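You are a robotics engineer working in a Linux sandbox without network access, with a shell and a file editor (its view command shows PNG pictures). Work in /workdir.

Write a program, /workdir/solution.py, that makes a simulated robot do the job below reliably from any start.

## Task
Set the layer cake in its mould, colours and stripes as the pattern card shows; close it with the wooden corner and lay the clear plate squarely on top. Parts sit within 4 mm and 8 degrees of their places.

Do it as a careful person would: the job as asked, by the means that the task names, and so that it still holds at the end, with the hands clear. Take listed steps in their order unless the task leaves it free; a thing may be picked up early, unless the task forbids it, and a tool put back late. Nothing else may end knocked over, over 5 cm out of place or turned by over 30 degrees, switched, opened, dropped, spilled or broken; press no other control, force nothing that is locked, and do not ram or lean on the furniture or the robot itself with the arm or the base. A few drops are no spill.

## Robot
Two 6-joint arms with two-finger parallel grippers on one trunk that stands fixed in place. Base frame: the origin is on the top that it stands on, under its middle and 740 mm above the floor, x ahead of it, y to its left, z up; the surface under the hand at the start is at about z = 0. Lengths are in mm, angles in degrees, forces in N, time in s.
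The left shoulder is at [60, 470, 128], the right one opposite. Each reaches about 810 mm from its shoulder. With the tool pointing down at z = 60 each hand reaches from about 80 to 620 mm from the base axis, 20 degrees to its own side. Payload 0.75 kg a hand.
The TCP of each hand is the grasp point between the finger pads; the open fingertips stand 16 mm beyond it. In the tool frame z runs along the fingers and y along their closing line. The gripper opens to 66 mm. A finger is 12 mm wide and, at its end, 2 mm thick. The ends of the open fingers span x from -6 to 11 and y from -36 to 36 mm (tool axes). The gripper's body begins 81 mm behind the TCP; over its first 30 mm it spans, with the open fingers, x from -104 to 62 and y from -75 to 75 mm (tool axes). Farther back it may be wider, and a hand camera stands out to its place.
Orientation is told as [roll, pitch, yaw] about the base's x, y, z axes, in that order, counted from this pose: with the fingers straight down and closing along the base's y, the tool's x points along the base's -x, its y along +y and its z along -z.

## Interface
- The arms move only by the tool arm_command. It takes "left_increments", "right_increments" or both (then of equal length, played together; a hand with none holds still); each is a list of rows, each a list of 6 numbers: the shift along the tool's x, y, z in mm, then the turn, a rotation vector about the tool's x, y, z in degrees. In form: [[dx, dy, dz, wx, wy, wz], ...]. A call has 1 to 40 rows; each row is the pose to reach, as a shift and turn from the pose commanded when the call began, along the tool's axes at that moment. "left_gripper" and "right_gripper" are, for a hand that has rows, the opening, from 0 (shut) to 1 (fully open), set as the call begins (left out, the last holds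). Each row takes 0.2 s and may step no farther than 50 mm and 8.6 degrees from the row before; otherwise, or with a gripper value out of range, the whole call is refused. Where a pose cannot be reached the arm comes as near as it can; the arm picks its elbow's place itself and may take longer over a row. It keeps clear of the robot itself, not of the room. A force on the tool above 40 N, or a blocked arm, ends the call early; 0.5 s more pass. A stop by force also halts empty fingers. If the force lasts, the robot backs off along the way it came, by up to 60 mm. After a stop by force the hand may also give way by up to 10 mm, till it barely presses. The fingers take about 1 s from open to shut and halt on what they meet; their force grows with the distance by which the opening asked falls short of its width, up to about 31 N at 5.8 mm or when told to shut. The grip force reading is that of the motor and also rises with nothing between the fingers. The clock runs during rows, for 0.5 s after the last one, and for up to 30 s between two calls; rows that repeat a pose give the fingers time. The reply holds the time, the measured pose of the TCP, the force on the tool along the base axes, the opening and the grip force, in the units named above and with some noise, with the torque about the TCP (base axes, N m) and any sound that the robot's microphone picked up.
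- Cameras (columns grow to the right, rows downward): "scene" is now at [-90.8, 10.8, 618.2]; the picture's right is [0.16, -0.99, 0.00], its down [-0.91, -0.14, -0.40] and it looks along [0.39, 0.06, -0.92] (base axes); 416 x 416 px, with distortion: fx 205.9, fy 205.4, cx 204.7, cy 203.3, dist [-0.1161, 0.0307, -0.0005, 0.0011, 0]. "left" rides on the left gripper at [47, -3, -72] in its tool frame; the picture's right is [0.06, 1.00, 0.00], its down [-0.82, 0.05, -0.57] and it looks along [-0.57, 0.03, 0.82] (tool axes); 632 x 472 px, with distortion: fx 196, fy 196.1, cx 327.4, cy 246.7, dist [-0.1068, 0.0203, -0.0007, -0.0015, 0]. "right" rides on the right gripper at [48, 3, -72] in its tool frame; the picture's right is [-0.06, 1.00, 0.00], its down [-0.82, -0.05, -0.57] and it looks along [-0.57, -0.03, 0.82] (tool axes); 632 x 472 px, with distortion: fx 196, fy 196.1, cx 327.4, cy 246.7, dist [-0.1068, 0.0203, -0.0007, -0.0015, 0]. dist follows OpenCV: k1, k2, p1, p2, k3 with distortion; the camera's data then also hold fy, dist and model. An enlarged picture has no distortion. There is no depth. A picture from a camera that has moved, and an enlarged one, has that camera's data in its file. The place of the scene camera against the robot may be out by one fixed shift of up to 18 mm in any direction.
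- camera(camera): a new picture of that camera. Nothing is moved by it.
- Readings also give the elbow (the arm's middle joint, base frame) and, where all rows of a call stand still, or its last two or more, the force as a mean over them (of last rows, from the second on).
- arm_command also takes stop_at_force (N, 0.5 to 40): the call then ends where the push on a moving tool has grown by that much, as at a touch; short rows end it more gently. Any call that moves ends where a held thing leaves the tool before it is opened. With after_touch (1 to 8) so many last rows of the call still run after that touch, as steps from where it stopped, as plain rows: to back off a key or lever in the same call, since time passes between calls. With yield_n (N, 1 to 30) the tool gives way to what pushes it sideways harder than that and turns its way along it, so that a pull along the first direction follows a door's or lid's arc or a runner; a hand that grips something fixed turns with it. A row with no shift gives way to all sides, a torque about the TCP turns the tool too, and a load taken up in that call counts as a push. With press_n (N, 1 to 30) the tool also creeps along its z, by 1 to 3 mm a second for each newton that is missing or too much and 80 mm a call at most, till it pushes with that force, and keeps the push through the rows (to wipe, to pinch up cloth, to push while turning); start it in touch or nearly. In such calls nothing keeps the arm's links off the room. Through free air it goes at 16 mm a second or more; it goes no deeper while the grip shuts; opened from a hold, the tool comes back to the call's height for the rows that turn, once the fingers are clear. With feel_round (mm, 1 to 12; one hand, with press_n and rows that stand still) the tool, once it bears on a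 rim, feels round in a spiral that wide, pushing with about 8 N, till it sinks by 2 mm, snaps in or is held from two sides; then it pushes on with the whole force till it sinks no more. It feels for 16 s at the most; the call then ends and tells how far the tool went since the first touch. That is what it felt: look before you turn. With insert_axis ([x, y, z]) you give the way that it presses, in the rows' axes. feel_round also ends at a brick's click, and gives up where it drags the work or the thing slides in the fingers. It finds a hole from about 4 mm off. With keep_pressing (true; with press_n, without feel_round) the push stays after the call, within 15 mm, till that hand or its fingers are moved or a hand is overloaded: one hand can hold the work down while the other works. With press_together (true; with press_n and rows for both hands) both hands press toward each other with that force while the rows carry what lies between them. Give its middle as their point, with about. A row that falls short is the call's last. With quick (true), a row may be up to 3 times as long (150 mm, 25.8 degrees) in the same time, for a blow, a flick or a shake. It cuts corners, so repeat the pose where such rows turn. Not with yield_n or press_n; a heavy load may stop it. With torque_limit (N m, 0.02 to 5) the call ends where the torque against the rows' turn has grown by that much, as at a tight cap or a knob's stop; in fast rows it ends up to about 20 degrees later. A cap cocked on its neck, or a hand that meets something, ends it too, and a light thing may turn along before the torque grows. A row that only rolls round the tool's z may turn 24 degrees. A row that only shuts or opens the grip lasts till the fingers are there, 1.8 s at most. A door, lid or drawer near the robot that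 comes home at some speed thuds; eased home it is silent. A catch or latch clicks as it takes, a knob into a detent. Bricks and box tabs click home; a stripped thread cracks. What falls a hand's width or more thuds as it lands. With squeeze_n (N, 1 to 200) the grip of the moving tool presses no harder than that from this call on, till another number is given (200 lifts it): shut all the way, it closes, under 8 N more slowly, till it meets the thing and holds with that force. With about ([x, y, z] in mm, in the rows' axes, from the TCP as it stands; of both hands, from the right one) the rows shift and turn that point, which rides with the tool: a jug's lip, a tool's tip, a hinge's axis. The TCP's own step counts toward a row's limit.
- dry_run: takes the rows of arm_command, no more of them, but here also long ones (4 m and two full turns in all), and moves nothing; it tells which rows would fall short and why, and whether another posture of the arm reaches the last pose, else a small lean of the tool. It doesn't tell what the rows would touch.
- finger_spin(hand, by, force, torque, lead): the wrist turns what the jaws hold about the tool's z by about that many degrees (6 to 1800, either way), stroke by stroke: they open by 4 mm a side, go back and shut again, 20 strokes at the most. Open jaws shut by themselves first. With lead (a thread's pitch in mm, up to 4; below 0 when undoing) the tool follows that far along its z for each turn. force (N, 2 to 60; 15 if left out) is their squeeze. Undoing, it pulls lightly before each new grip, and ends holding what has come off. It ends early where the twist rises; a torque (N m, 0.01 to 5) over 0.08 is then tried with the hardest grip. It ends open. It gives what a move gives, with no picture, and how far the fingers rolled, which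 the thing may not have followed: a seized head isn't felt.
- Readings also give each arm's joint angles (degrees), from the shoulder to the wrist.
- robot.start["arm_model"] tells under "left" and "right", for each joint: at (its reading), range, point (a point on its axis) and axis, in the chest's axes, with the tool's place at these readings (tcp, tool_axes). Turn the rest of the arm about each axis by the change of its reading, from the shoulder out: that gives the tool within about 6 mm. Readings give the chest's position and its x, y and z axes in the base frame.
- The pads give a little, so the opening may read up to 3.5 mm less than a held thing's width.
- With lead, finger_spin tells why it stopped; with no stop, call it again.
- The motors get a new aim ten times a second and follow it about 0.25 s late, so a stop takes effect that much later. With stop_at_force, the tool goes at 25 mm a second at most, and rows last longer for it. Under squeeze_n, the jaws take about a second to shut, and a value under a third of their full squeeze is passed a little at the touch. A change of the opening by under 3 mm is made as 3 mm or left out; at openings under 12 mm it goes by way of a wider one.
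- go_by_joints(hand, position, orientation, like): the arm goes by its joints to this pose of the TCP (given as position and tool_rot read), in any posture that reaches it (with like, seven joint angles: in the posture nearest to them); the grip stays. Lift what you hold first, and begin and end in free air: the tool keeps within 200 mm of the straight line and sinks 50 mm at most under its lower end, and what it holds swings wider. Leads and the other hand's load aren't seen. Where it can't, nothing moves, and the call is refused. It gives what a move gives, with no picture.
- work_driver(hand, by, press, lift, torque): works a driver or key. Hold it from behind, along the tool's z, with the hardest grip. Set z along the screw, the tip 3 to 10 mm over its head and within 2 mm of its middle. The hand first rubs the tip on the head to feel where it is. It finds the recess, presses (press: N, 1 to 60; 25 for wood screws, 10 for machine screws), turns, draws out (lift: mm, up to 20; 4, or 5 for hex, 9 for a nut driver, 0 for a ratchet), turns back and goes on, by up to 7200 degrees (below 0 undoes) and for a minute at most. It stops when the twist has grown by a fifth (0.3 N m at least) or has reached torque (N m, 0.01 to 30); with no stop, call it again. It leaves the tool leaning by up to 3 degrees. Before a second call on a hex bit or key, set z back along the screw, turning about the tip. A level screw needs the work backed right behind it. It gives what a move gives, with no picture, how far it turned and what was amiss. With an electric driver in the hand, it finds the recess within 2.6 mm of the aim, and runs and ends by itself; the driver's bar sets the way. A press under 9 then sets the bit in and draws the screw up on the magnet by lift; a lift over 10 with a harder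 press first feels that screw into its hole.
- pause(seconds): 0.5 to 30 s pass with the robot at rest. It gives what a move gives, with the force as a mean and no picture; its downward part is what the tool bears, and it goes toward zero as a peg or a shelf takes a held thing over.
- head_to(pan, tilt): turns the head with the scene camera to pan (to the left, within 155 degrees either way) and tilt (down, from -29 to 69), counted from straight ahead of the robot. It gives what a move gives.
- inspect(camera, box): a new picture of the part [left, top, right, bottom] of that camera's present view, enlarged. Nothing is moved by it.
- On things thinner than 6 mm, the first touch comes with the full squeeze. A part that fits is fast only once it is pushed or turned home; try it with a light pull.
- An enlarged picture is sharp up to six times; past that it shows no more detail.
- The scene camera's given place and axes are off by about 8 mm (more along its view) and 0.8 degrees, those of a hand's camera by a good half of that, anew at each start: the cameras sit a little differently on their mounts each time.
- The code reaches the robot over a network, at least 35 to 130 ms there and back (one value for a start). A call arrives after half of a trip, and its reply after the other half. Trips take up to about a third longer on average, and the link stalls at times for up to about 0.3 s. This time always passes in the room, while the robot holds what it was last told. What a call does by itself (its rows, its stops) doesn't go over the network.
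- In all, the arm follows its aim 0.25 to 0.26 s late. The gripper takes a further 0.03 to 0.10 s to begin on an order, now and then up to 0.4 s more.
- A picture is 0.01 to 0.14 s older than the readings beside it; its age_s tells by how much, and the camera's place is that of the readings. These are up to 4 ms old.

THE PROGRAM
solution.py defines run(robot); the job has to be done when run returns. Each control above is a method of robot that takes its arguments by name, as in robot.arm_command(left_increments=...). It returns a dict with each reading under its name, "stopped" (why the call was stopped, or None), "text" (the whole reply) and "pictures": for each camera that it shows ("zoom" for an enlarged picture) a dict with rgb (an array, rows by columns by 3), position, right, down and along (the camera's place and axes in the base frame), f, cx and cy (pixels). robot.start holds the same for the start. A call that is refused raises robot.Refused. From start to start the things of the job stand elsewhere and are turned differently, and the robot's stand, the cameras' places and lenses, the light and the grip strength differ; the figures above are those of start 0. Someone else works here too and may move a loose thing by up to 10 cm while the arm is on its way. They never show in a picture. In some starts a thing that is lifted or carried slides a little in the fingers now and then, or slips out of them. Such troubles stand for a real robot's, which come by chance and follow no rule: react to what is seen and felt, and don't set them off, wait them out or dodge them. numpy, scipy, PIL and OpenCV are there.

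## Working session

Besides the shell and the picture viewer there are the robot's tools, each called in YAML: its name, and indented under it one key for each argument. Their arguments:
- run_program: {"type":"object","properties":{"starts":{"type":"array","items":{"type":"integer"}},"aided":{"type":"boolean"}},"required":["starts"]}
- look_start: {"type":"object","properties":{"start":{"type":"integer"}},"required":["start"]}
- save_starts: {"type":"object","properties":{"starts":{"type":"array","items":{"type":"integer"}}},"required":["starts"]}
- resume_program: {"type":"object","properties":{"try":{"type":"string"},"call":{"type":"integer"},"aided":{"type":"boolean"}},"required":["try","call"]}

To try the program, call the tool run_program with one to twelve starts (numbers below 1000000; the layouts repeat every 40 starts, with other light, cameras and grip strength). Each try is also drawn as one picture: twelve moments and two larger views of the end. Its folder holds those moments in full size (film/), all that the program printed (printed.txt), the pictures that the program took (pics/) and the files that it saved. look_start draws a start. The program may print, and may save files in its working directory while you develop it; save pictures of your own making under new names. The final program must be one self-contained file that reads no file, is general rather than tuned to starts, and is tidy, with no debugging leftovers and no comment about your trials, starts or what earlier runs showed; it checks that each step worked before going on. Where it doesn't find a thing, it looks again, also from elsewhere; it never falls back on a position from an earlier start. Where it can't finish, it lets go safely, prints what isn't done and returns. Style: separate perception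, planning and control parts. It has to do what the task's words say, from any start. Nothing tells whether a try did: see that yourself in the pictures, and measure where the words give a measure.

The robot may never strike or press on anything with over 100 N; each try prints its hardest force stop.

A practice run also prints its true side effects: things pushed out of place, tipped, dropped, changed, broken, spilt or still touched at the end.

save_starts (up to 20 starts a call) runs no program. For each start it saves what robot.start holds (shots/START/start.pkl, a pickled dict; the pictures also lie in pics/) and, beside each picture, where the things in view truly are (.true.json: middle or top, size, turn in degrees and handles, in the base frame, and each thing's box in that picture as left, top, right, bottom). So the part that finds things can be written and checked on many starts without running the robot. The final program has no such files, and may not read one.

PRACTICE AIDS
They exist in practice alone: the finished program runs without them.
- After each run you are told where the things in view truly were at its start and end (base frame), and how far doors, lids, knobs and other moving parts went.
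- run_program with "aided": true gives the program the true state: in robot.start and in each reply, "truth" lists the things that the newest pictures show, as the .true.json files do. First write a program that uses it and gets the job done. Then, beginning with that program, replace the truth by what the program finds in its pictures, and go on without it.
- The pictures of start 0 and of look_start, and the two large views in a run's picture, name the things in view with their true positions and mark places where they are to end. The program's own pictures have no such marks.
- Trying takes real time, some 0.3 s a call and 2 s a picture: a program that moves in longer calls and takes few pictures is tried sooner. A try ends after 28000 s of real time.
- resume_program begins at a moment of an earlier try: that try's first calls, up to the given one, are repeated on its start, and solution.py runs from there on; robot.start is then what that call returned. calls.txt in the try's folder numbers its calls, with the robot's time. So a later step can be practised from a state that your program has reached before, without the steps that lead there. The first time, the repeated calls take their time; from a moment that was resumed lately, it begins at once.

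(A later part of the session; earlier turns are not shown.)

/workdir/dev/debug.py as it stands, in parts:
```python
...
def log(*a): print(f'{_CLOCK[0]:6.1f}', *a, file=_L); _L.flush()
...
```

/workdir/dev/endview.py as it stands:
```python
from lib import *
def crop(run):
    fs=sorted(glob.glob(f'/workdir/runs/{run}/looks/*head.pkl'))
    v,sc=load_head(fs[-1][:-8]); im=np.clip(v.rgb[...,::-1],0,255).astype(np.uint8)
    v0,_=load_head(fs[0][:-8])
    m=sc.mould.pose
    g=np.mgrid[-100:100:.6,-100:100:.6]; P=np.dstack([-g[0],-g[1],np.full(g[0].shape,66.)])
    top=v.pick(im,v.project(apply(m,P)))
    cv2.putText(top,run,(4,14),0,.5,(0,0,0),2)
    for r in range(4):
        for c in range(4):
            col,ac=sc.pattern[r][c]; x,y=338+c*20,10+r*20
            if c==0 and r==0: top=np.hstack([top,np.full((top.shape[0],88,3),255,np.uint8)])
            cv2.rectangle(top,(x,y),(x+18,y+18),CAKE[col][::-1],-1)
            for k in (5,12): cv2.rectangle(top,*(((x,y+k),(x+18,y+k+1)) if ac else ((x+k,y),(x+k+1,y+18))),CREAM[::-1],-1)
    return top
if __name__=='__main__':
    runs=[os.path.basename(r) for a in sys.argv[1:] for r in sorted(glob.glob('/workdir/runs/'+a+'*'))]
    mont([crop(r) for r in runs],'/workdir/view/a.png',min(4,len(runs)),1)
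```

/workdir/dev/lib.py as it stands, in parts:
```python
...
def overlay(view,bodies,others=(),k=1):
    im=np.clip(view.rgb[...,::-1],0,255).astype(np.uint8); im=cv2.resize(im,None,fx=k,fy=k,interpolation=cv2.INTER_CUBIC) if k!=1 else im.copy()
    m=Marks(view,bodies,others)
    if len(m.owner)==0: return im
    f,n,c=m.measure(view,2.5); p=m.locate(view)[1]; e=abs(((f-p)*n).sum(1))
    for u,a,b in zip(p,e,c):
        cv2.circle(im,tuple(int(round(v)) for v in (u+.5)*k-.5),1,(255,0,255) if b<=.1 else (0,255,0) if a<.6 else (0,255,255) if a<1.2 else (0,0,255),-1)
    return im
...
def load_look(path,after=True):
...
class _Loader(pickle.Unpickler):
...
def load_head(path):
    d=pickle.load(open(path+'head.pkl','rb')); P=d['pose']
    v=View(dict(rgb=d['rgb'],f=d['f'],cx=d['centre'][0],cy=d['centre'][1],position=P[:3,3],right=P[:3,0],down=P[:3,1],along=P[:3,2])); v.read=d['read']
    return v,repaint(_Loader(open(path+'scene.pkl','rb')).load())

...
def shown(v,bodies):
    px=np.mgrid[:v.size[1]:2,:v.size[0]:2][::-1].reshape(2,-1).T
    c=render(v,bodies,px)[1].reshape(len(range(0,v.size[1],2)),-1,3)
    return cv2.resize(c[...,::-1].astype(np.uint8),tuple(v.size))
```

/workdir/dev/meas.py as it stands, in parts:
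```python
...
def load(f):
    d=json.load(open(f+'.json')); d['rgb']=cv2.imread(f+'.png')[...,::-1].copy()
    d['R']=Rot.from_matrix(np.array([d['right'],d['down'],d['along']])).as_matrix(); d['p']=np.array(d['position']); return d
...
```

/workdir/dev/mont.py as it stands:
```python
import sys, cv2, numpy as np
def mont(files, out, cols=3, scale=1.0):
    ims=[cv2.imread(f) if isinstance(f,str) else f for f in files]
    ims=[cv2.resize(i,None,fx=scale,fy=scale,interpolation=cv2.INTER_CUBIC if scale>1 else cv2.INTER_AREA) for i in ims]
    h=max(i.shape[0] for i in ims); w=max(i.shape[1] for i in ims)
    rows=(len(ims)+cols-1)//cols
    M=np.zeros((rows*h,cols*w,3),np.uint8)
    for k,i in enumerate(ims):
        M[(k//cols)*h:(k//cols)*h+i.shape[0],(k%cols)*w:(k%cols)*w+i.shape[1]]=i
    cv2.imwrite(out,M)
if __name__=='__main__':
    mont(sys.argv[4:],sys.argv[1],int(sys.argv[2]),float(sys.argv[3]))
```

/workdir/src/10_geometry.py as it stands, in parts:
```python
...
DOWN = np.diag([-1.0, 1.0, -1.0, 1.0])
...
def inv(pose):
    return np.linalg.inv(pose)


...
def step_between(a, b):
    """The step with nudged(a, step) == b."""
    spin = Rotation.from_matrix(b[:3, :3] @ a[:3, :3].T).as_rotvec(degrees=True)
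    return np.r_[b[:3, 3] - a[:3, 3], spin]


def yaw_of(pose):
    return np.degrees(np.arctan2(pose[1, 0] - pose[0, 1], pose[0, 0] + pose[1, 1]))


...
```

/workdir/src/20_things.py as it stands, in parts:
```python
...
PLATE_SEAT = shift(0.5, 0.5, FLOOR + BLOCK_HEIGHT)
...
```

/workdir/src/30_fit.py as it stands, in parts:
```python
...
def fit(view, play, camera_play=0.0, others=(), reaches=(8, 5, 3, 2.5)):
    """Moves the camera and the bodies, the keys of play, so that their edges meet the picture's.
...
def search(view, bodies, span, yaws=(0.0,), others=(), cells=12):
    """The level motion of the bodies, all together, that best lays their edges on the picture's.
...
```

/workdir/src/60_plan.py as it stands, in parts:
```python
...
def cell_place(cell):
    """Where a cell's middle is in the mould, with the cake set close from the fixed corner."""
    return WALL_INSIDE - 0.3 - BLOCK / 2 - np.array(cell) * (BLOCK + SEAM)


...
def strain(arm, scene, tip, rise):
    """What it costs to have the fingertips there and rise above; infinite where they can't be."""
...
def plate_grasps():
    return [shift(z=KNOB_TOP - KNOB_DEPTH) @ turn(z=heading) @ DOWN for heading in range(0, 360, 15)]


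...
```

```bash
cd /workdir && cat > dev/sum.sh <<'E'
for d in /workdir/runs/$1*; do echo "== $(basename $d)"; grep -E "TROUBLE|STOPPED|Traceback|SET (wooden|plate)|ok=0" $d/log.txt | cut -c1-${2:-150} | head -${3:-8}; done
E
sh dev/sum.sh 021; cd dev; python endview.py 021
```

```text
== 021_start12
 238.4 TROUBLE the red block isn't where it was
 646.4   SET wooden corner 1 [-56.04 -55.55  26.37] lean 1.0 yaw -0.1 m=0.99/152
 690.2   SET plate 1 [ 0.84  0.46 66.  ] lean 0.0 yaw -0.5 m=0.91/32
== 021_start13
 753.5   SET wooden corner 1 [-55.92 -55.99  26.28] lean 1.2 yaw -0.1 m=0.90/166
 796.5   SET plate 1 [-0.71  0.47 66.  ] lean 0.0 yaw 0.0 m=0.82/33
== 021_start14
 115.9 TROUBLE the orange block isn't where it was
 771.7   SET wooden corner 1 [-55.92 -55.47  26.02] lean 1.0 yaw -0.3 m=0.96/90
 815.4   SET plate 1 [ 0.24  0.76 66.  ] lean 0.0 yaw -0.5 m=0.80/34
== 021_start15
  77.6 TROUBLE the green block isn't where it was
 723.1   SET wooden corner 1 [-55.9  -56.08  26.47] lean 1.4 yaw -0.0 m=0.91/162
 765.4   SET plate 1 [-0.51 -0.08 66.  ] lean 0.0 yaw 0.0 m=0.85/27
== 021_start16
 393.9  look 86 r ok=0 m=0.27/193 tip [ 218.5 -123.8   59.5] corr [0. 0. 0. 0. 0. 0.] t=0.1
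 393.9 TROUBLE the red block isn't where it was
 720.8   SET wooden corner 1 [-57.1  -55.97  26.75] lean 2.0 yaw -0.3 m=0.96/150
 771.5   SET plate 1 [ 2.19 -0.02 66.  ] lean 0.0 yaw 0.0 m=0.76/25
== 021_start17
 707.6   SET wooden corner 1 [-55.57 -56.4   26.  ] lean 0.8 yaw 0.5 m=0.95/154
 748.3   SET plate 1 [ 0.49 -0.11 66.  ] lean 0.0 yaw 0.5 m=0.87/31
== 021_start18
 662.5   SET wooden corner 1 [-55.23 -56.34  25.94] lean 0.6 yaw 0.2 m=0.96/147
 708.9   SET plate 1 [-1.37  0.18 66.  ] lean 0.0 yaw 0.0 m=0.80/22
== 021_start19
 710.9   SET wooden corner 1 [-56.12 -56.38  26.15] lean 1.2 yaw 0.2 m=0.99/112
 741.5 STOPPED stopped in row 1 (left hand): the held thing left the tool; the commanded pose is now the measured one call 582 gap 0.0 16.8 tip [ 31.2
 741.5 TROUBLE the left arm was stopped: stopped in row 1 (left hand): the held thing left the tool; the commanded pose is now the measured one
 794.9   SET plate 1 [ 0.69  0.8  66.  ] lean 0.0 yaw 0.0 m=0.77/27
== 021_start20
 744.8   SET wooden corner 1 [-56.59 -56.83  27.16] lean 2.1 yaw 0.1 m=0.93/161
 791.4   SET plate 1 [ 1.1   0.21 66.  ] lean 0.0 yaw 0.0 m=0.72/24
== 021_start21
 653.4   SET wooden corner 1 [-55.62 -56.39  25.63] lean 0.2 yaw 0.2 m=0.96/155
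 653.4 TROUBLE the plate lies where no hand can take it
 660.5 TROUBLE the plate lies where no hand can take it
 660.5 TROUBLE the plate lies where no hand can take it
 660.5 TROUBLE the plate lies where no hand can take it
 660.5 TROUBLE the plate lies where no hand can take it
 660.5 TROUBLE the plate lies where no hand can take it
 660.5 TROUBLE the plate lies where no hand can take it
== 021_start22
  88.1  look 16 r ok=0 m=0.57/219 tip [253.8  48.9 117.3] corr [0. 0. 0. 0. 0. 0.] t=1.3
  88.1 TROUBLE the mould isn't where it was
 145.9  look 25 r ok=0 m=0.56/220 tip [253.7  47.4 115.5] corr [0. 0. 0. 0. 0. 0.] t=0.8
 145.9 TROUBLE the mould isn't where it was
 203.7  look 34 r ok=0 m=0.56/224 tip [254.5  47.1 115.8] corr [0. 0. 0. 0. 0. 0.] t=0.9
 203.7 TROUBLE the mould isn't where it was
 261.3  look 43 r ok=0 m=0.58/225 tip [254.1  48.6 117.2] corr [0. 0. 0. 0. 0. 0.] t=0.9
 261.3 TROUBLE the mould isn't where it was
== 021_start23
 449.0 STOPPED stopped in row 6 (right hand): the held thing left the tool; the commanded pose is now the measured one call 330 gap 0.0 0.0 tip [ 296.
 449.0 TROUBLE the right arm was stopped: stopped in row 6 (right hand): the held thing left the tool; the commanded pose is now the measured one
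 453.7 TROUBLE no orange block can be brought to row 3, place 4
 453.7 TROUBLE no orange block can be brought to row 3, place 4
 453.7 TROUBLE no orange block can be brought to row 3, place 4
 453.7 TROUBLE no orange block can be brought to row 3, place 4
 453.7 TROUBLE no orange block can be brought to row 3, place 4
 453.7 TROUBLE no orange block can be brought to row 3, place 4
```

View /workdir/view/a.png

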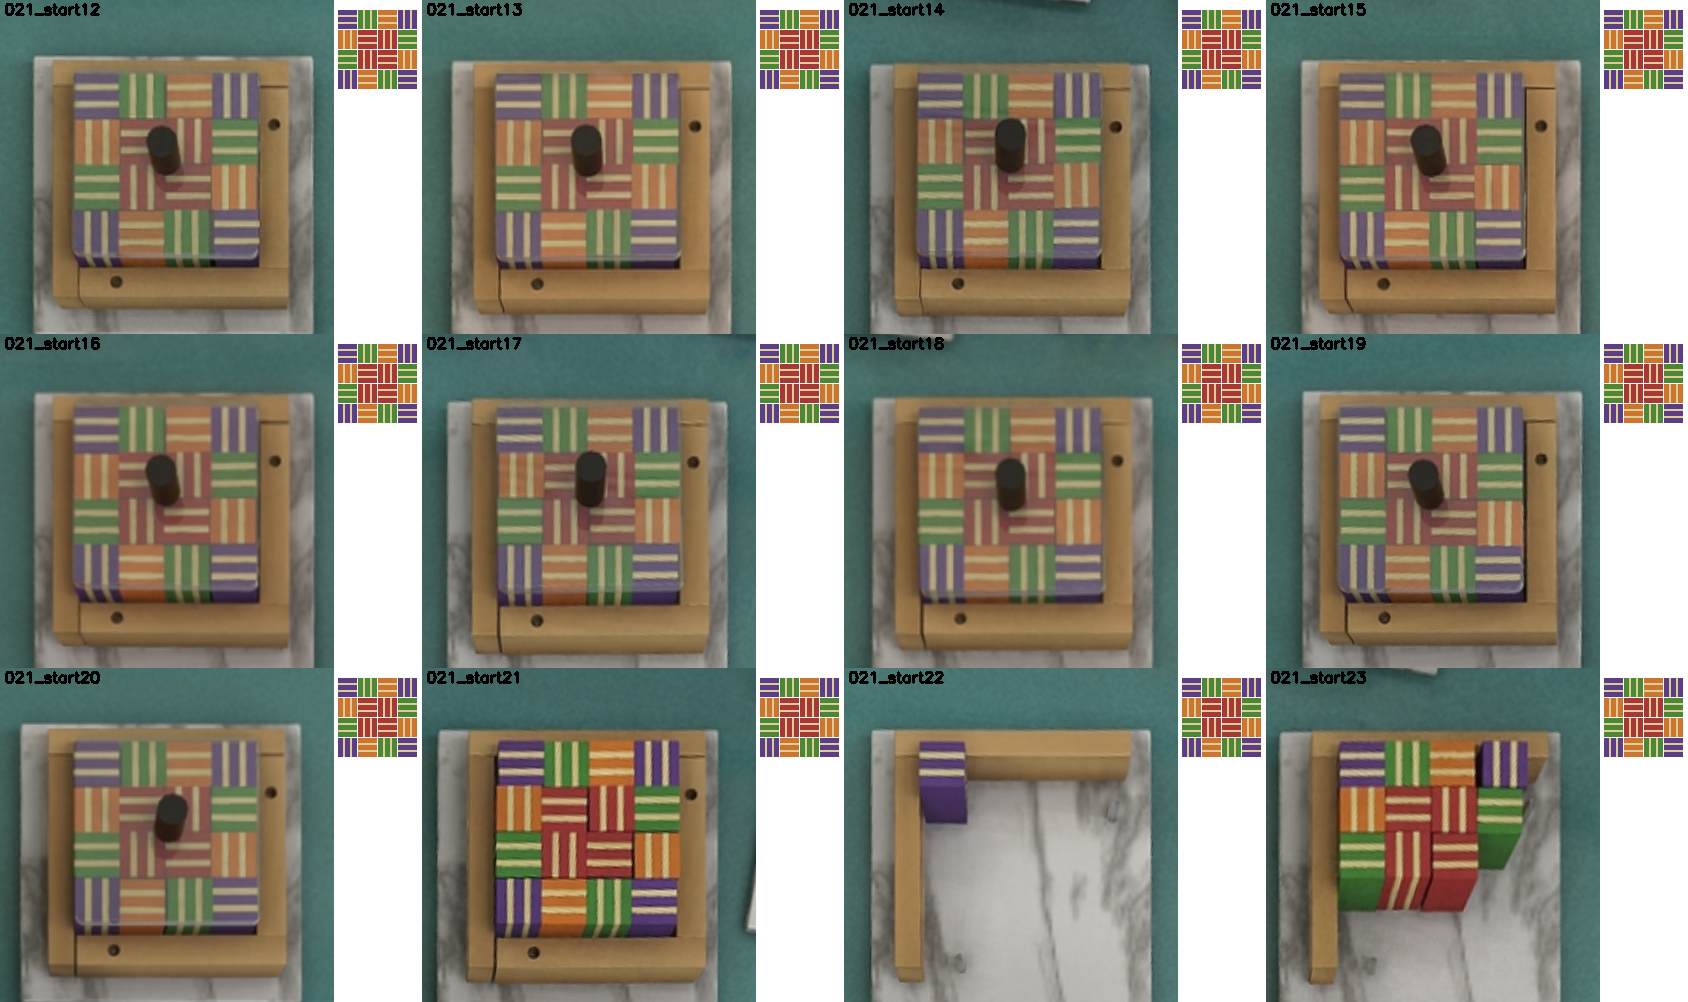

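```bash
cd /workdir && grep -n -B22 -A3 "SET purple" runs/021_start23/log.txt | sed -n 27,56p | cut -c1-150; tail -8 runs/021_start23/log.txt | cut -c1-200; grep SURVEY runs/021_start23/log.txt | head -3 | cut -c1-300
for d in runs/021*; do echo $(basename $d) $(grep "hold ok" $d/log.txt | python3 -c "
import sys,re
for l in sys.stdin:
    v=[float(x) for x in re.search(r'change \[(.*?)\]',l).group(1).split()]
    if max(map(abs,v[:3]))>1.6 or max(map(abs,v[3:]))>4: print(l.split()[0],v,end='; ')
"); done | cut -c1-420
python - <<'E'
import sys; sys.path.insert(0,'dev')
from lib import *
a=cv2.imread('runs/021_start22/looks/016.jpg')
v,B,R,d=load_look('runs/021_start22/looks/016.pkl',after=False)
fit(v,dict.fromkeys(B,0.0),(6,6,6,2,2,2)); print([(b.name,round(b.match,2),round(b.seen)) for b in B])
h=sorted(glob.glob('runs/021_start21/looks/*head.jpg'))[1]; g=sorted(glob.glob('runs/021_start23/looks/*head.jpg'))[1]
mont([overlay(v,B),shown(v,B+R),cv2.resize(cv2.imread(h),None,fx=.5,fy=.5),cv2.imread(g)[250:722,-700:-68]],'view/a.png',2,1)
v,sc=load_head(h[:-8]); print(sc.plate.place, cv2.imread(h).shape)
E
```

```text
--
58- 131.5    hold ok=1 m=0.91/102 change [-1.03 -0.13  0.14  0.23 -1.67  0.03] gap 24.8 2.0
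59- 132.9   grip 31.5 -> 31.6 0.1
60- 135.9  look 30 l ok=1 m=0.95/431 tip [309.  -40.6 107.9] corr [-0.16  0.13 -0.26 -0.18 -0.06  0.03] t=0.1
61- 135.9   SET orange block 1 [ 42.59 -11.52  25.85] lean 0.2 yaw 0.1 m=1.00/80
62- 135.9 STATE ('lay_block', (0, 3)) 104
63- 135.9 PLAN (0, 3) right purple [ 231. -366.    7.] pickyaw -86 (90, 0.0, 0) 45.0 0.8 t=0.3
64- 150.8  look 31 r ok=1 m=0.99/517 tip [ 232.  -365.4  115. ] corr [-0.36 -0.05 -0.04  0.3  -0.1  -0.03] t=0.1
65- 152.2  look 32 r ok=1 m=0.99/603 tip [ 231.4 -366.1   58.6] corr [-0.07  0.13 -0.25 -0.02 -0.06  0.04] t=0.1
66- 153.5  look 33 r ok=1 m=0.99/603 tip [ 231.1 -366.2   39.3] corr [-0.08 -0.09 -0.08  0.02 -0.08  0.03] t=0.1
67- 157.4   grip 0 -> 24.4 2.5
68- 168.9  look 34 r ok=1 m=0.92/288 tip [312.1 -73.3 114.4] corr [-0.05  0.01 -0.17  0.02  0.09 -0.05] t=0.1
69- 168.9    hold ok=1 m=0.92/141 change [-0.18 -0.2  -0.87 -0.34  0.25 -0.09] gap 24.4 2.8
70- 170.2  look 35 r ok=1 m=0.94/366 tip [312.1 -74.6 100.8] corr [ 0.33 -0.04 -0.13  0.32  0.19 -0.01] t=0.1
71- 170.2    hold ok=1 m=0.86/139 change [-0.54 -0.32  0.24  0.38 -0.57  0.21] gap 24.4 2.7
72- 172.3  look 36 r ok=1 m=0.94/321 tip [311.2 -73.9  58.9] corr [-0.09  0.13  0.14 -0.31 -0.41 -0.03] t=0.1
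73- 172.3    hold ok=1 m=0.81/138 change [-1.71  0.48  0.46 -0.6  -2.05 -0.07] gap 24.4 2.1
74- 173.7  look 37 r ok=1 m=0.94/303 tip [313.  -71.7  56.2] corr [ 0.03  0.15 -0.   -0.08  0.03  0.01] t=0.1
75- 173.7    hold ok=1 m=0.84/136 change [ 0.39 -0.09  0.02  0.11  0.56 -0.01] gap 24.4 2.9
76- 179.2  look 38 r ok=1 m=0.94/306 tip [314.5 -70.6  55.6] corr [-0.17 -0.13  0.25 -0.04  0.05 -0.01] t=0.1
77- 179.2    hold ok=1 m=0.84/138 change [ 0.61 -0.28 -0.42  0.31  0.53  0.2 ] gap 24.4 2.3
78- 180.7   grip 31.5 -> 31.2 0.0
79- 183.1  look 39 r ok=1 m=0.96/466 tip [313.9 -70.2 105.9] corr [0.17 0.01 0.02 0.16 0.11 0.02] t=0.1
80: 183.1   SET purple block 1 [ 42.41 -42.88  25.91] lean 0.2 yaw -0.5 m=0.96/98
81- 183.1 STATE ('lay_block', (1, 0)) 133
82- 183.1 PLAN (1, 0) left orange [253. 213.   7.] pickyaw -86 (0, 0.0, 0) 45.0 0.5 t=0.3
83- 195.4  look 40 l ok=1 m=0.97/292 tip [253.7 211.8 116.1] corr [ 0.56 -0.94  0.9   0.18  0.06 -0.2 ] t=0.1
 453.7 SURVEY 112 0 mould (array([264.4, -39.5,  -0. ]), np.float64(12.4)) loose 5 min match 0.95 t=2.1 [('orange', array([ 302., -341.,   20.]), 90, 0.95)]
 453.7 STATE ('lay_block', (2, 3)) 375
 453.7 TROUBLE no orange block can be brought to row 3, place 4
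 453.7    cake ( -0.2,  0.3,  0.1) (  0.1,  0.7, -0.0) (  0.3,  1.1,  0.1) (  0.2, -3.2, -0.5)
 453.7    cake (  0.1,  0.2,  0.1) (  0.4,  0.7, -0.0) (  0.2,  0.1, -0.3) ( -0.5,  0.1, -0.9)
 453.7    cake ( -0.2,  0.2, -0.1) (  0.7,  0.5,  0.5) ( -0.4, -0.7,  0.3)
 453.7 left fingers [-4.09  0.3  26.77] learnt [ 0.05  0.19 -0.13 -0.    0.12  0.08 -0.05  0.04 -0.27  0.05  0.17 -0.01]
 453.7 right fingers [ 4.35  0.65 14.66] learnt [-0.02 -0.01  0.02  0.05  0.14  0.03 -0.03  0.02 -0.05  0.03  0.01  0.14]
  10.1 SURVEY 3 0 mould (array([264.5, -39.3,   0. ]), np.float64(12.4)) loose 16 min match 0.94 t=3.2 []
 453.7 SURVEY 106 0 mould (array([264.4, -39.5,   0. ]), np.float64(12.4)) loose 5 min match 0.95 t=2.0 [('orange', array([ 302., -341.,   21.]), 90, 0.95)]
 453.7 SURVEY 107 0 mould (array([264.3, -39.5,   0. ]), np.float64(12.4)) loose 5 min match 0.95 t=1.9 [('orange', array([ 302., -341.,   21.]), 90, 0.95)]
021_start12 265.5 [-1.29, 0.66, -1.63, -0.55, -0.08, -0.26]; 454.6 [-1.19, -0.24, -1.7, -0.15, -0.38, 0.41];
021_start13 39.0 [-0.97, 0.26, -1.76, 0.22, -0.17, 0.2]; 219.6 [-2.8, 0.71, -0.5, -0.56, 0.03, -0.22]; 548.4 [0.35, -0.65, 1.7, 0.39, 0.77, 0.07]; 580.1 [-0.15, 0.02, -1.7, -0.05, 0.0, -0.04]; 730.1 [-0.1, -0.26, 3.38, 0.57, -0.25, 0.06];
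021_start14 517.8 [-1.04, 0.05, -1.68, -0.19, -0.09, -0.39]; 641.4 [0.45, -0.6, 1.79, -0.06, 1.45, 0.42];
021_start15 41.3 [-0.29, 0.24, 1.86, -0.15, 0.64, -0.18]; 107.8 [0.29, 0.13, -2.06, -0.02, -0.02, -0.17]; 269.8 [1.52, 0.85, -1.64, -0.43, 0.02, -0.35];
021_start16 331.4 [0.81, 0.52, -1.81, -0.54, -0.22, -0.13]; 550.4 [1.86, 0.63, 0.66, -0.21, 0.85, -0.28]; 589.2 [-0.28, -0.26, -1.79, -0.18, -0.29, -0.21]; 620.9 [0.43, 0.4, 2.84, 0.22, 0.69, 0.01];
021_start17 221.6 [-1.9, 0.67, -1.39, -0.23, 0.05, -0.14]; 267.6 [-0.57, 0.97, -1.93, -0.41, -0.01, -0.19]; 338.9 [-0.42, 0.64, 1.95, -0.43, -0.33, 0.02]; 445.8 [-0.92, 0.61, -1.74, -0.1, -0.18, -0.04];
021_start18 263.3 [-0.64, -0.5, -2.69, -0.1, -0.02, 0.3]; 424.2 [-0.5, 0.44, -2.09, -0.6, -0.33, 0.41]; 454.1 [-0.95, -0.88, -1.8, 0.2, 0.02, 0.52]; 566.8 [0.57, -0.32, 2.84, 0.28, 0.89, 0.13];
021_start19 403.1 [-0.84, 0.3, 2.04, -0.22, 0.23, 0.08]; 688.1 [-0.49, -0.5, 5.24, 1.01, -0.32, -0.03];
021_start20 193.7 [2.01, -0.73, -1.33, 0.66, 1.83, 0.29]; 340.9 [-2.21, 0.38, -0.66, -0.34, -0.14, 0.05]; 489.9 [0.79, -0.43, 4.0, 0.36, -0.16, 0.22];
021_start21 187.7 [-1.81, -0.6, -1.7, 0.1, 0.45, -0.24]; 224.5 [-0.46, 0.34, -1.74, -0.21, -0.25, 0.3]; 349.2 [-1.13, 0.11, -1.7, -0.23, 0.11, -0.17]; 391.3 [-0.61, -0.12, 3.47, -0.09, 0.42, 0.04]; 431.4 [-0.3, 0.6, -1.89, -0.29, 0.62, -0.23]; 589.6 [1.36, 0.36, 2.75, -0.01, 0.27, 0.12]; 629.7 [0.08, -0.38, -2.02, -0.29, 0.01, -0.08];
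021_start22 154.7 [-1.61, 1.01, -0.81, -0.22, 0.03, 0.12]; 382.8 [-1.76, 0.89, -1.04, -0.32, -0.14, -0.03];
021_start23 172.3 [-1.71, 0.48, 0.46, -0.6, -2.05, -0.07]; 209.9 [-1.81, -0.01, 0.13, -0.07, 0.5, -0.34]; 277.0 [-1.11, -0.12, -1.82, -0.45, 0.31, -0.02];
[('mould', 0.05, 257), ('purple block', 0.0, 0)]
[121.62 153.97   0.  ] (759, 1063, 3)
```

View /workdir/view/a.png

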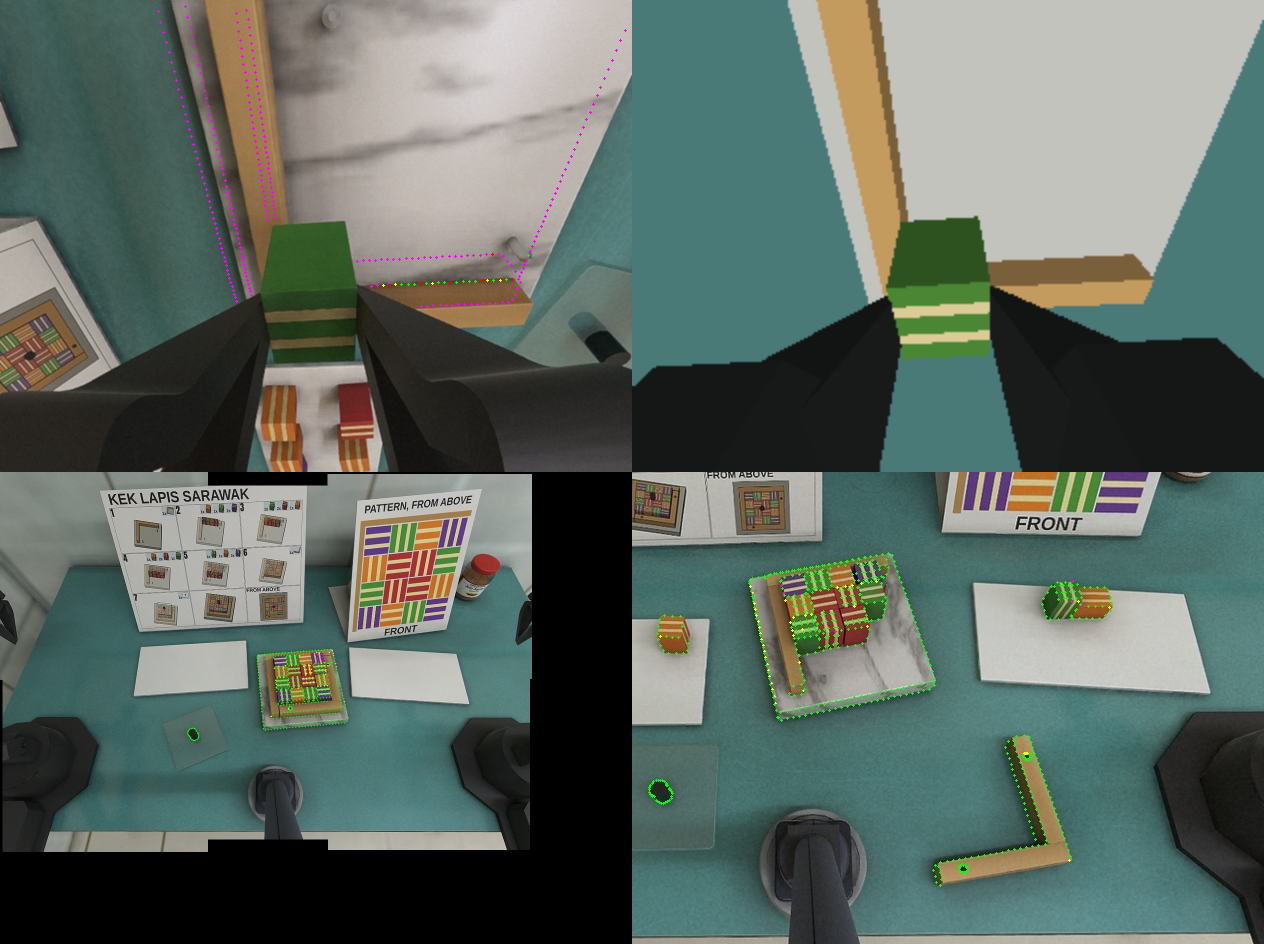

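```bash
cd /workdir && cat > dev/stats.py <<'E'
from lib import *
import re
rows=[];low=[]
for d in sorted(sum((glob.glob('/workdir/runs/'+a+'*') for a in sys.argv[1:]),[])):
    for l in open(d+'/log.txt'):
        m=re.search(r'PLAN \((\d), (\d)\) (\w+) (\w+).*pickyaw (\S+) (\(.*?\))',l)
        if m: plan=m.groups()
        m=re.search(r'SET \w+ block (\d) \[(.*?)\] lean (\S+) yaw (\S+) m=(\S+)/',l)
        if m:
            p=np.array(m.group(2).split(),float); cell=(int(plan[0]),int(plan[1])); e=p[:2]-cell_place(cell)
            rows.append((*e,float(m.group(4)),float(m.group(5))))
            if e.min()<-1.5 or e.max()>2 or abs(float(m.group(4)))>2.5 or float(m.group(5))<.8: print(os.path.basename(d),l.split()[0],cell,plan[2:],e,m.groups()[2:])
        m=re.search(r'look (\d+) . ok=1 m=(\S+)/(\d+)',l)
        if m: low.append((float(m.group(2)),os.path.basename(d)[4:],m.group(1),m.group(3)))
r=np.array(rows); print(len(r),r.mean(0),r.std(0)); print(sorted(low)[:14])
E
cd dev; python stats.py 021; python - <<'E'
from lib import *
import lib
v,B,R,d=load_look('../runs/021_start22/looks/016.pkl',after=False)
v.pose=inv(search(v,B,28,(-6,-3,0,3,6),cells=13)[1])@v.pose
fit(v,dict.fromkeys(B,0.0),(6,6,6,2,2,2),reaches=(18,14,10,7,5,3,2.5)); print([(b.name,round(b.match,2),round(b.seen)) for b in B],step_between(d['pose'],v.pose))
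mont([overlay(v,B)]+[f'../runs/021_start23/looks/{n}.jpg' for n in ('035h','036h','037h','038h','039h')],'../view/a.png',3,1)
class R: pass
R.start=pickle.load(open('../runs/021_start21/start.pkl','rb'))
f=sorted(glob.glob('../runs/021_start21/state_*.pkl'),key=lambda s:int(s.split('_')[-1][:-4]))[-1]
J,n=lib._Loader(open(f,'rb')).load(); sc=J['scene']
for arm in J['arms']:
    for g in plate_grasps()[::3]:
        a,b=sc.plate.pose@g, sc.mould.pose@PLATE_SEAT@g
        print(arm.side,round(yaw_of(a@DOWN)),round(yaw_of(b@DOWN)),strain(arm,sc,a,70),strain(arm,sc,b,70))
print(sc.backdrop[::3,:2].round().tolist())
E
```

```text
021_start12 192.8 (0, 3) ('left', 'purple', '-7', '(90, 0.0, 0)') [-0.09 -1.97] ('0.2', '0.0', '0.97')
021_start13 315.7 (1, 2) ('left', 'red', '6', '(0, 12.0, 0)') [-0.32 -1.52] ('0.4', '0.2', '0.94')
021_start13 364.6 (1, 3) ('right', 'green', '20', '(0, 12.0, 0)') [-0.08 -3.72] ('0.3', '-0.1', '0.95')
021_start15 289.2 (1, 1) ('right', 'red', '-11', '(0, 12.0, 0)') [ 0.36 -5.  ] ('0.5', '0.1', '0.99')
021_start15 333.1 (1, 2) ('left', 'red', '1', '(0, 12.0, 0)') [-0.07 -5.38] ('0.2', '-0.3', '0.97')
021_start15 378.9 (1, 3) ('right', 'green', '-13', '(0, 12.0, 0)') [ 0.16 -5.03] ('0.1', '-0.3', '0.97')
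021_start15 570.4 (3, 0) ('left', 'purple', '7', '(0, 0.0, 0)') [-2.24 -0.4 ] ('0.3', '0.2', '0.97')
021_start16 307.3 (1, 2) ('left', 'red', '-8', '(0, 12.0, 0)') [-0.83 -2.46] ('0.3', '0.2', '0.98')
021_start16 342.8 (1, 3) ('right', 'green', '-16', '(0, 12.0, 0)') [ 0.22 -1.63] ('0.3', '0.3', '1.00')
021_start16 673.2 (3, 3) ('right', 'purple', '-1', '(90, 12.0, 0)') [-3.86 -0.25] ('0.3', '0.2', '0.99')
021_start17 241.8 (1, 0) ('left', 'orange', '-80', '(0, 0.0, 0)') [ 0.41 -1.89] ('0.4', '-0.2', '1.00')
021_start17 287.8 (1, 1) ('right', 'red', '-25', '(0, 12.0, 0)') [-1.27 -4.09] ('0.2', '-0.3', '0.96')
021_start17 320.9 (1, 2) ('right', 'red', '-25', '(0, 12.0, 0)') [-0.27 -4.79] ('0.3', '-0.1', '0.97')
021_start17 352.9 (1, 3) ('right', 'green', '-17', '(0, 12.0, 0)') [-0.85 -5.24] ('0.1', '-0.0', '0.98')
021_start17 466.5 (2, 2) ('right', 'red', '-27', '(0, 12.0, 0)') [ 0.65 -3.05] ('0.4', '0.9', '0.99')
021_start17 500.7 (2, 3) ('right', 'orange', '68', '(0, 12.0, 0)') [ 0.25 -2.81] ('0.2', '0.1', '0.99')
021_start19 270.7 (1, 1) ('right', 'red', '-3', '(0, 12.0, 0)') [-0.35 -4.1 ] ('0.2', '0.2', '0.99')
021_start19 306.8 (1, 2) ('right', 'red', '-2', '(0, 12.0, 0)') [-0.07 -3.65] ('0.2', '0.2', '0.99')
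021_start19 343.5 (1, 3) ('right', 'green', '-5', '(0, 12.0, 0)') [-1.4  -2.85] ('0.0', '0.3', '1.00')
021_start19 665.8 (3, 3) ('right', 'purple', '9', '(90, 12.0, 0)') [-1.56 -0.87] ('0.0', '0.2', '0.99')
021_start20 151.1 (0, 2) ('left', 'orange', '-80', '(90, 0.0, 8)') [-0.12 -1.54] ('0.1', '-0.0', '1.00')
021_start20 590.4 (3, 1) ('left', 'orange', '89', '(270, 12.0, 0)') [-1.64  0.13] ('0.3', '0.0', '0.99')
021_start20 631.9 (3, 2) ('right', 'green', '15', '(0, 12.0, 0)') [ 0.23 -2.78] ('0.0', '0.1', '1.00')
021_start20 684.3 (3, 3) ('left', 'purple', '11', '(270, 12.0, -8)') [ 0.38 -2.32] ('0.8', '-0.0', '0.99')
021_start21 89.5 (0, 1) ('right', 'green', '1', '(90, 0.0, 0)') [-0.81 -1.65] ('0.4', '-0.4', '1.00')
021_start21 117.3 (0, 2) ('right', 'orange', '85', '(90, 0.0, 0)') [-0.21 -2.07] ('0.4', '0.2', '0.99')
021_start21 158.8 (0, 3) ('right', 'purple', '-87', '(90, 0.0, 0)') [ 0.18 -3.98] ('0.4', '-0.0', '0.98')
021_start21 268.9 (1, 2) ('right', 'red', '-7', '(0, 12.0, 0)') [ 0.19 -3.24] ('0.2', '0.5', '0.98')
021_start21 292.6 (1, 3) ('right', 'green', '-11', '(0, 12.0, -8)') [ 0.22 -2.35] ('0.2', '0.2', '0.97')
021_start23 183.1 (0, 3) ('right', 'purple', '-86', '(90, 0.0, 0)') [ 0.01 -2.93] ('0.2', '-0.5', '0.96')
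172 [-0.17 -0.65  0.01  0.98] [0.57 1.28 0.31 0.02]
[(0.62, 'start16', '7', '218'), (0.65, 'start14', '23', '445'), (0.73, 'start15', '11', '144'), (0.77, 'start15', '14', '530'), (0.8, 'start12', '50', '649'), (0.82, 'start16', '113', '935'), (0.86, 'start13', '108', '942'), (0.86, 'start13', '110', '930'), (0.86, 'start13', '150', '239'), (0.86, 'start16', '153', '242'), (0.86, 'start21', '26', '225'), (0.87, 'start13', '149', '216'), (0.87, 'start13', '72', '467'), (0.87, 'start13', '73', '465')]
[('mould', 0.58, 221), ('purple block', 0.0, 0)] [16.78 -8.69 -6.37 -0.3   2.24  0.11]
left 23 5 0.0 inf
left 68 50 0.0 inf
left 113 95 0.0 inf
left 158 140 0.0 inf
left -157 -175 0.0 inf
left -112 -130 0.0 inf
left -67 -85 0.0 inf
left -22 -40 0.0 inf
right 23 5 inf 0.0
right 68 50 inf 0.0
right 113 95 inf 0.0
right 158 140 inf 0.0
right -157 -175 inf 0.0
right -112 -130 inf 0.0
right -67 -85 inf 0.0
right -22 -40 inf 0.0
[[261.0, 626.0], [224.0, 583.0], [294.0, 582.0], [374.0, 582.0], [462.0, 582.0], [559.0, 582.0], [639.0, 572.0], [642.0, 538.0], [642.0, 503.0], [639.0, 467.0], [640.0, 432.0], [483.0, 364.0], [402.0, 316.0], [404.0, 286.0], [407.0, 255.0], [409.0, 225.0], [411.0, 194.0], [414.0, 163.0], [415.0, 133.0], [417.0, 102.0], [420.0, 71.0], [422.0, 40.0], [424.0, 8.0], [427.0, -23.0], [429.0, -54.0], [430.0, -86.0], [642.0, -132.0], [642.0, -167.0], [470.0, -184.0], [369.0, -203.0], [374.0, -234.0], [379.0, -265.0], [383.0, -297.0], [388.0, -328.0], [393.0, -360.0], [398.0, -392.0], [403.0, -424.0], [409.0, -456.0], [541.0, -526.0], [541.0, -560.0], [537.0, -592.0], [691.0, -680.0], [641.0, -698.0], [602.0, -718.0], [517.0, -718.0]]
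```

View /workdir/view/a.png

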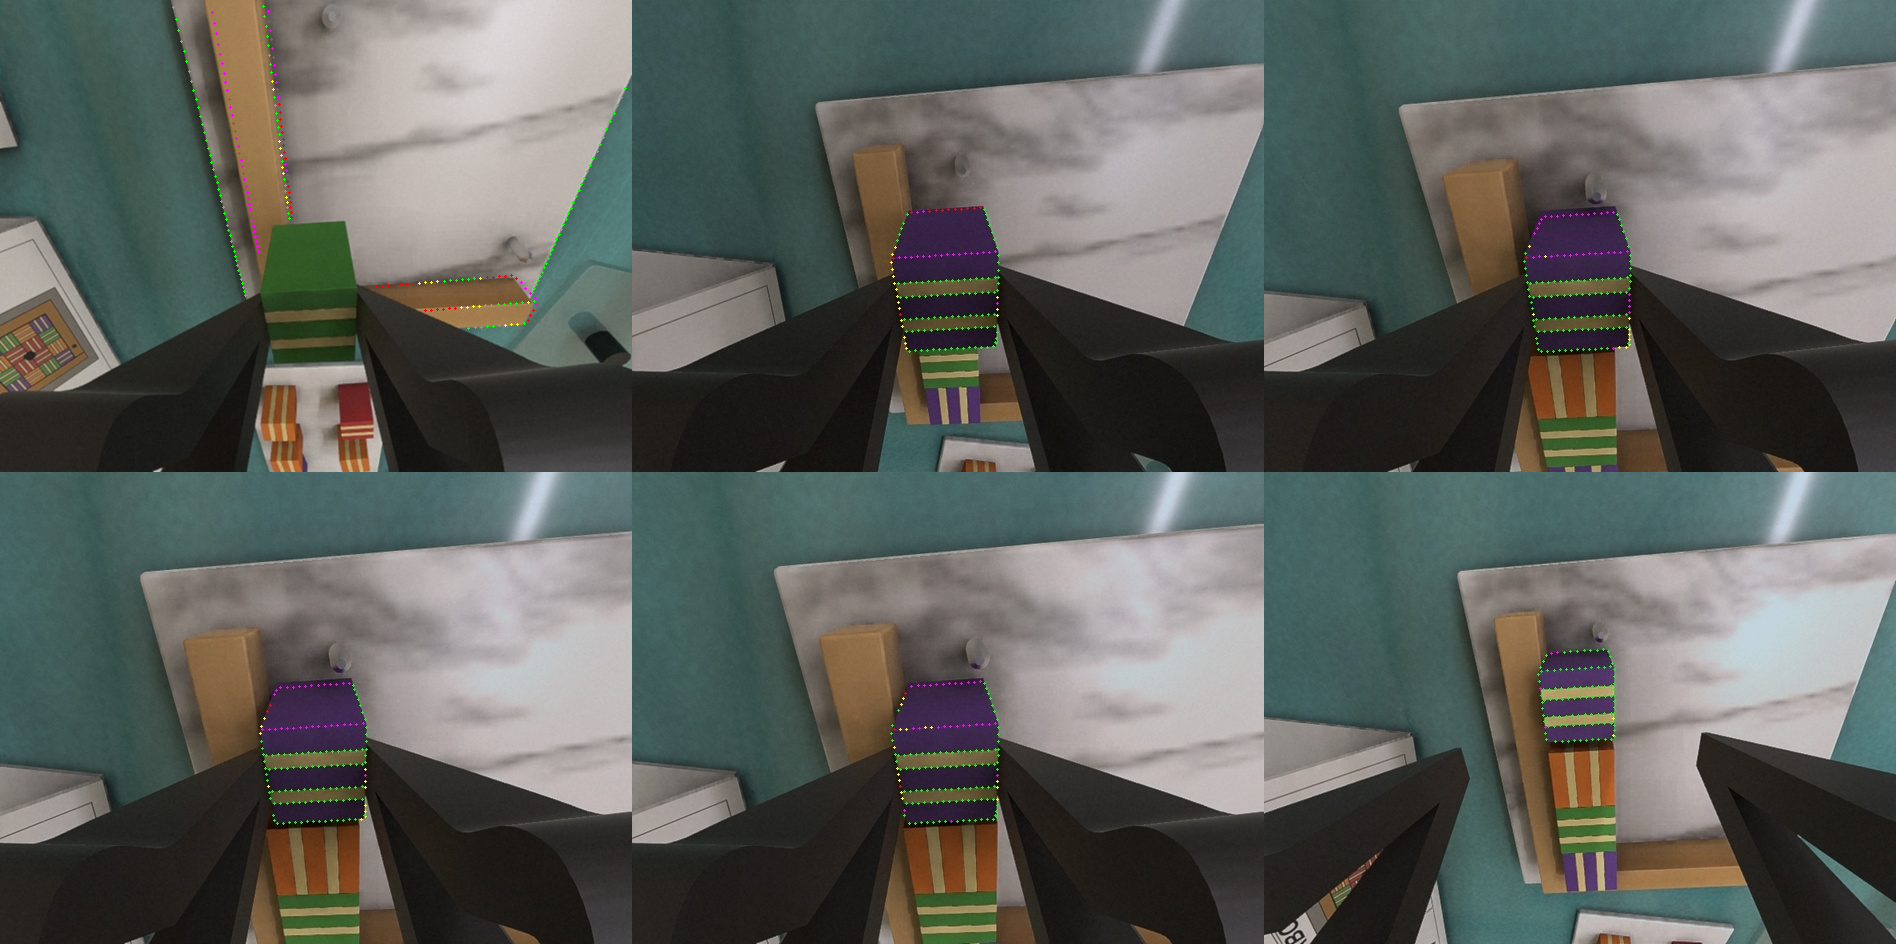

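```bash
cd /workdir && for s in 15:289.2 19:270.7 17:287.8; do grep -B13 "^ ${s#*:}   SET" runs/021_start${s%:*}/log.txt | cut -c1-125; echo; done
```

```text
 264.6   grip 0 -> 24.8 3.0
 269.8  look 55 r ok=1 m=0.97/359 tip [224.7  85.4 117.3] corr [ 0.9  -0.12  0.49 -0.06  0.01  0.  ] t=0.2
 269.8    hold ok=1 m=0.92/156 change [ 1.52  0.85 -1.64 -0.43  0.02 -0.35] gap 24.6 2.6
 271.2  look 56 r ok=1 m=0.97/343 tip [225.6  85.7 103.6] corr [ 0.13  0.24  0.63 -0.   -0.03  0.02] t=0.2
 271.2    hold ok=1 m=0.91/154 change [ 0.06  0.13 -0.11 -0.14 -0.01 -0.08] gap 24.6 2.4
 273.3  look 57 r ok=1 m=0.91/335 tip [225.3  86.6  61.5] corr [-0.28  0.07 -0.51 -0.06  0.01 -0.04] t=0.2
 273.3    hold ok=1 m=0.89/155 change [-0.01 -0.03  0.01  0.06 -0.    0.09] gap 24.6 2.7
 274.8  look 58 r ok=1 m=0.89/344 tip [227.3  88.5  57.2] corr [ 0.09  0.21 -0.14  0.03 -0.04 -0.06] t=0.2
 274.8    hold ok=1 m=0.90/151 change [ 0.    0.02  0.03 -0.03  0.02  0.01] gap 24.6 2.6
 285.3  look 59 r ok=1 m=0.91/365 tip [229.8  90.   60.4] corr [-0.11 -0.06 -0.    0.   -0.05 -0.03] t=0.2
 285.3    hold ok=1 m=0.90/155 change [-0.    0.01 -0.02 -0.   -0.05  0.01] gap 24.6 1.8
 286.8   grip 31.5 -> 31.7 0.0
 289.2  look 60 r ok=1 m=0.99/532 tip [230.8  90.4 108.6] corr [ 0.38 -0.66 -0.45 -0.    0.15  0.12] t=0.1
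 289.2   SET red block 1 [15.31  9.95 26.69] lean 0.5 yaw 0.1 m=0.99/134

 246.9   grip 0 -> 24.3 2.7
 252.1  look 52 r ok=1 m=0.97/302 tip [212.6  53.5 114.8] corr [ 2.95  0.7   0.67  0.11 -0.08  0.03] t=0.2
 252.1    hold ok=1 m=0.92/139 change [-1.23  0.01 -0.23 -0.23 -0.19 -0.18] gap 24.3 2.4
 253.4  look 53 r ok=1 m=0.97/279 tip [207.7  55.3 104.5] corr [-0.21  0.39 -0.26  0.   -0.09 -0.03] t=0.2
 253.4    hold ok=1 m=0.91/138 change [-0.01  0.11  0.06 -0.08  0.03  0.03] gap 24.3 2.3
 255.5  look 54 r ok=1 m=0.93/259 tip [208.2  54.9  61.1] corr [-0.27 -0.21 -0.07 -0.01  0.01 -0.12] t=0.3
 255.5    hold ok=1 m=0.88/136 change [ 0.04  0.07 -0.1  -0.07 -0.01 -0.02] gap 24.3 2.7
 256.8  look 55 r ok=1 m=0.91/271 tip [210.5  54.3  56. ] corr [-0.05 -0.04 -0.24 -0.05 -0.03  0.03] t=0.2
 256.8    hold ok=1 m=0.89/135 change [ 0.01 -0.01 -0.07 -0.02 -0.03 -0.03] gap 24.3 2.3
 266.9  look 56 r ok=1 m=0.92/293 tip [212.7  58.2  61.2] corr [ 0.48  0.15 -0.23  0.01  0.02  0.01] t=0.2
 266.9    hold ok=1 m=0.90/137 change [0.03 0.01 0.03 0.01 0.06 0.01] gap 24.3 3.2
 268.4   grip 31.5 -> 31.5 0.1
 270.7  look 57 r ok=1 m=0.98/590 tip [212.6  57.  101.6] corr [ 0.28 -0.25  0.39  0.13  0.28  0.13] t=0.1
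 270.7   SET red block 1 [14.6  10.85 26.54] lean 0.2 yaw 0.2 m=0.99/86

 262.4   grip 0 -> 24.5 2.3
 267.6  look 52 r ok=1 m=0.96/366 tip [282.6  27.5 118.6] corr [-1.19 -0.87  1.06 -0.02  0.   -0.14] t=0.2
 267.6    hold ok=1 m=0.92/157 change [-0.57  0.97 -1.93 -0.41 -0.01 -0.19] gap 24.5 2.4
 269.1  look 53 r ok=1 m=0.96/270 tip [283.3  27.3 101.3] corr [-0.55  0.41 -0.33 -0.05  0.04 -0.  ] t=0.2
 269.1    hold ok=1 m=0.90/156 change [ 0.07  0.1  -0.08 -0.07  0.02 -0.06] gap 24.5 2.8
 271.4  look 54 r ok=1 m=0.90/338 tip [283.3  29.   60.4] corr [-0.28  0.57 -0.23  0.05 -0.03  0.02] t=0.2
 271.4    hold ok=1 m=0.83/153 change [ 0.05 -0.   -0.11  0.14 -0.03  0.14] gap 24.5 2.4
 272.9  look 55 r ok=1 m=0.89/356 tip [285.4  28.4  55.6] corr [-0.27  0.06  0.02 -0.03 -0.    0.01] t=0.3
 272.9    hold ok=1 m=0.87/156 change [-0.04 -0.04  0.09 -0.03  0.02 -0.02] gap 24.5 1.8
 283.8  look 56 r ok=1 m=0.90/352 tip [286.   30.5  56.6] corr [ 0.31  0.07  0.13 -0.01 -0.01 -0.  ] t=0.2
 283.8    hold ok=1 m=0.87/151 change [ 0.15  0.03 -0.04  0.03  0.19  0.02] gap 24.5 2.5
 285.3   grip 31.5 -> 31.6 0.0
 287.8  look 57 r ok=1 m=0.97/563 tip [285.9  28.2  99.4] corr [ 0.85 -0.92 -0.03 -0.03  0.13 -0.09] t=0.1
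 287.8   SET red block 1 [13.68 10.86 26.34] lean 0.2 yaw -0.3 m=0.96/107
```

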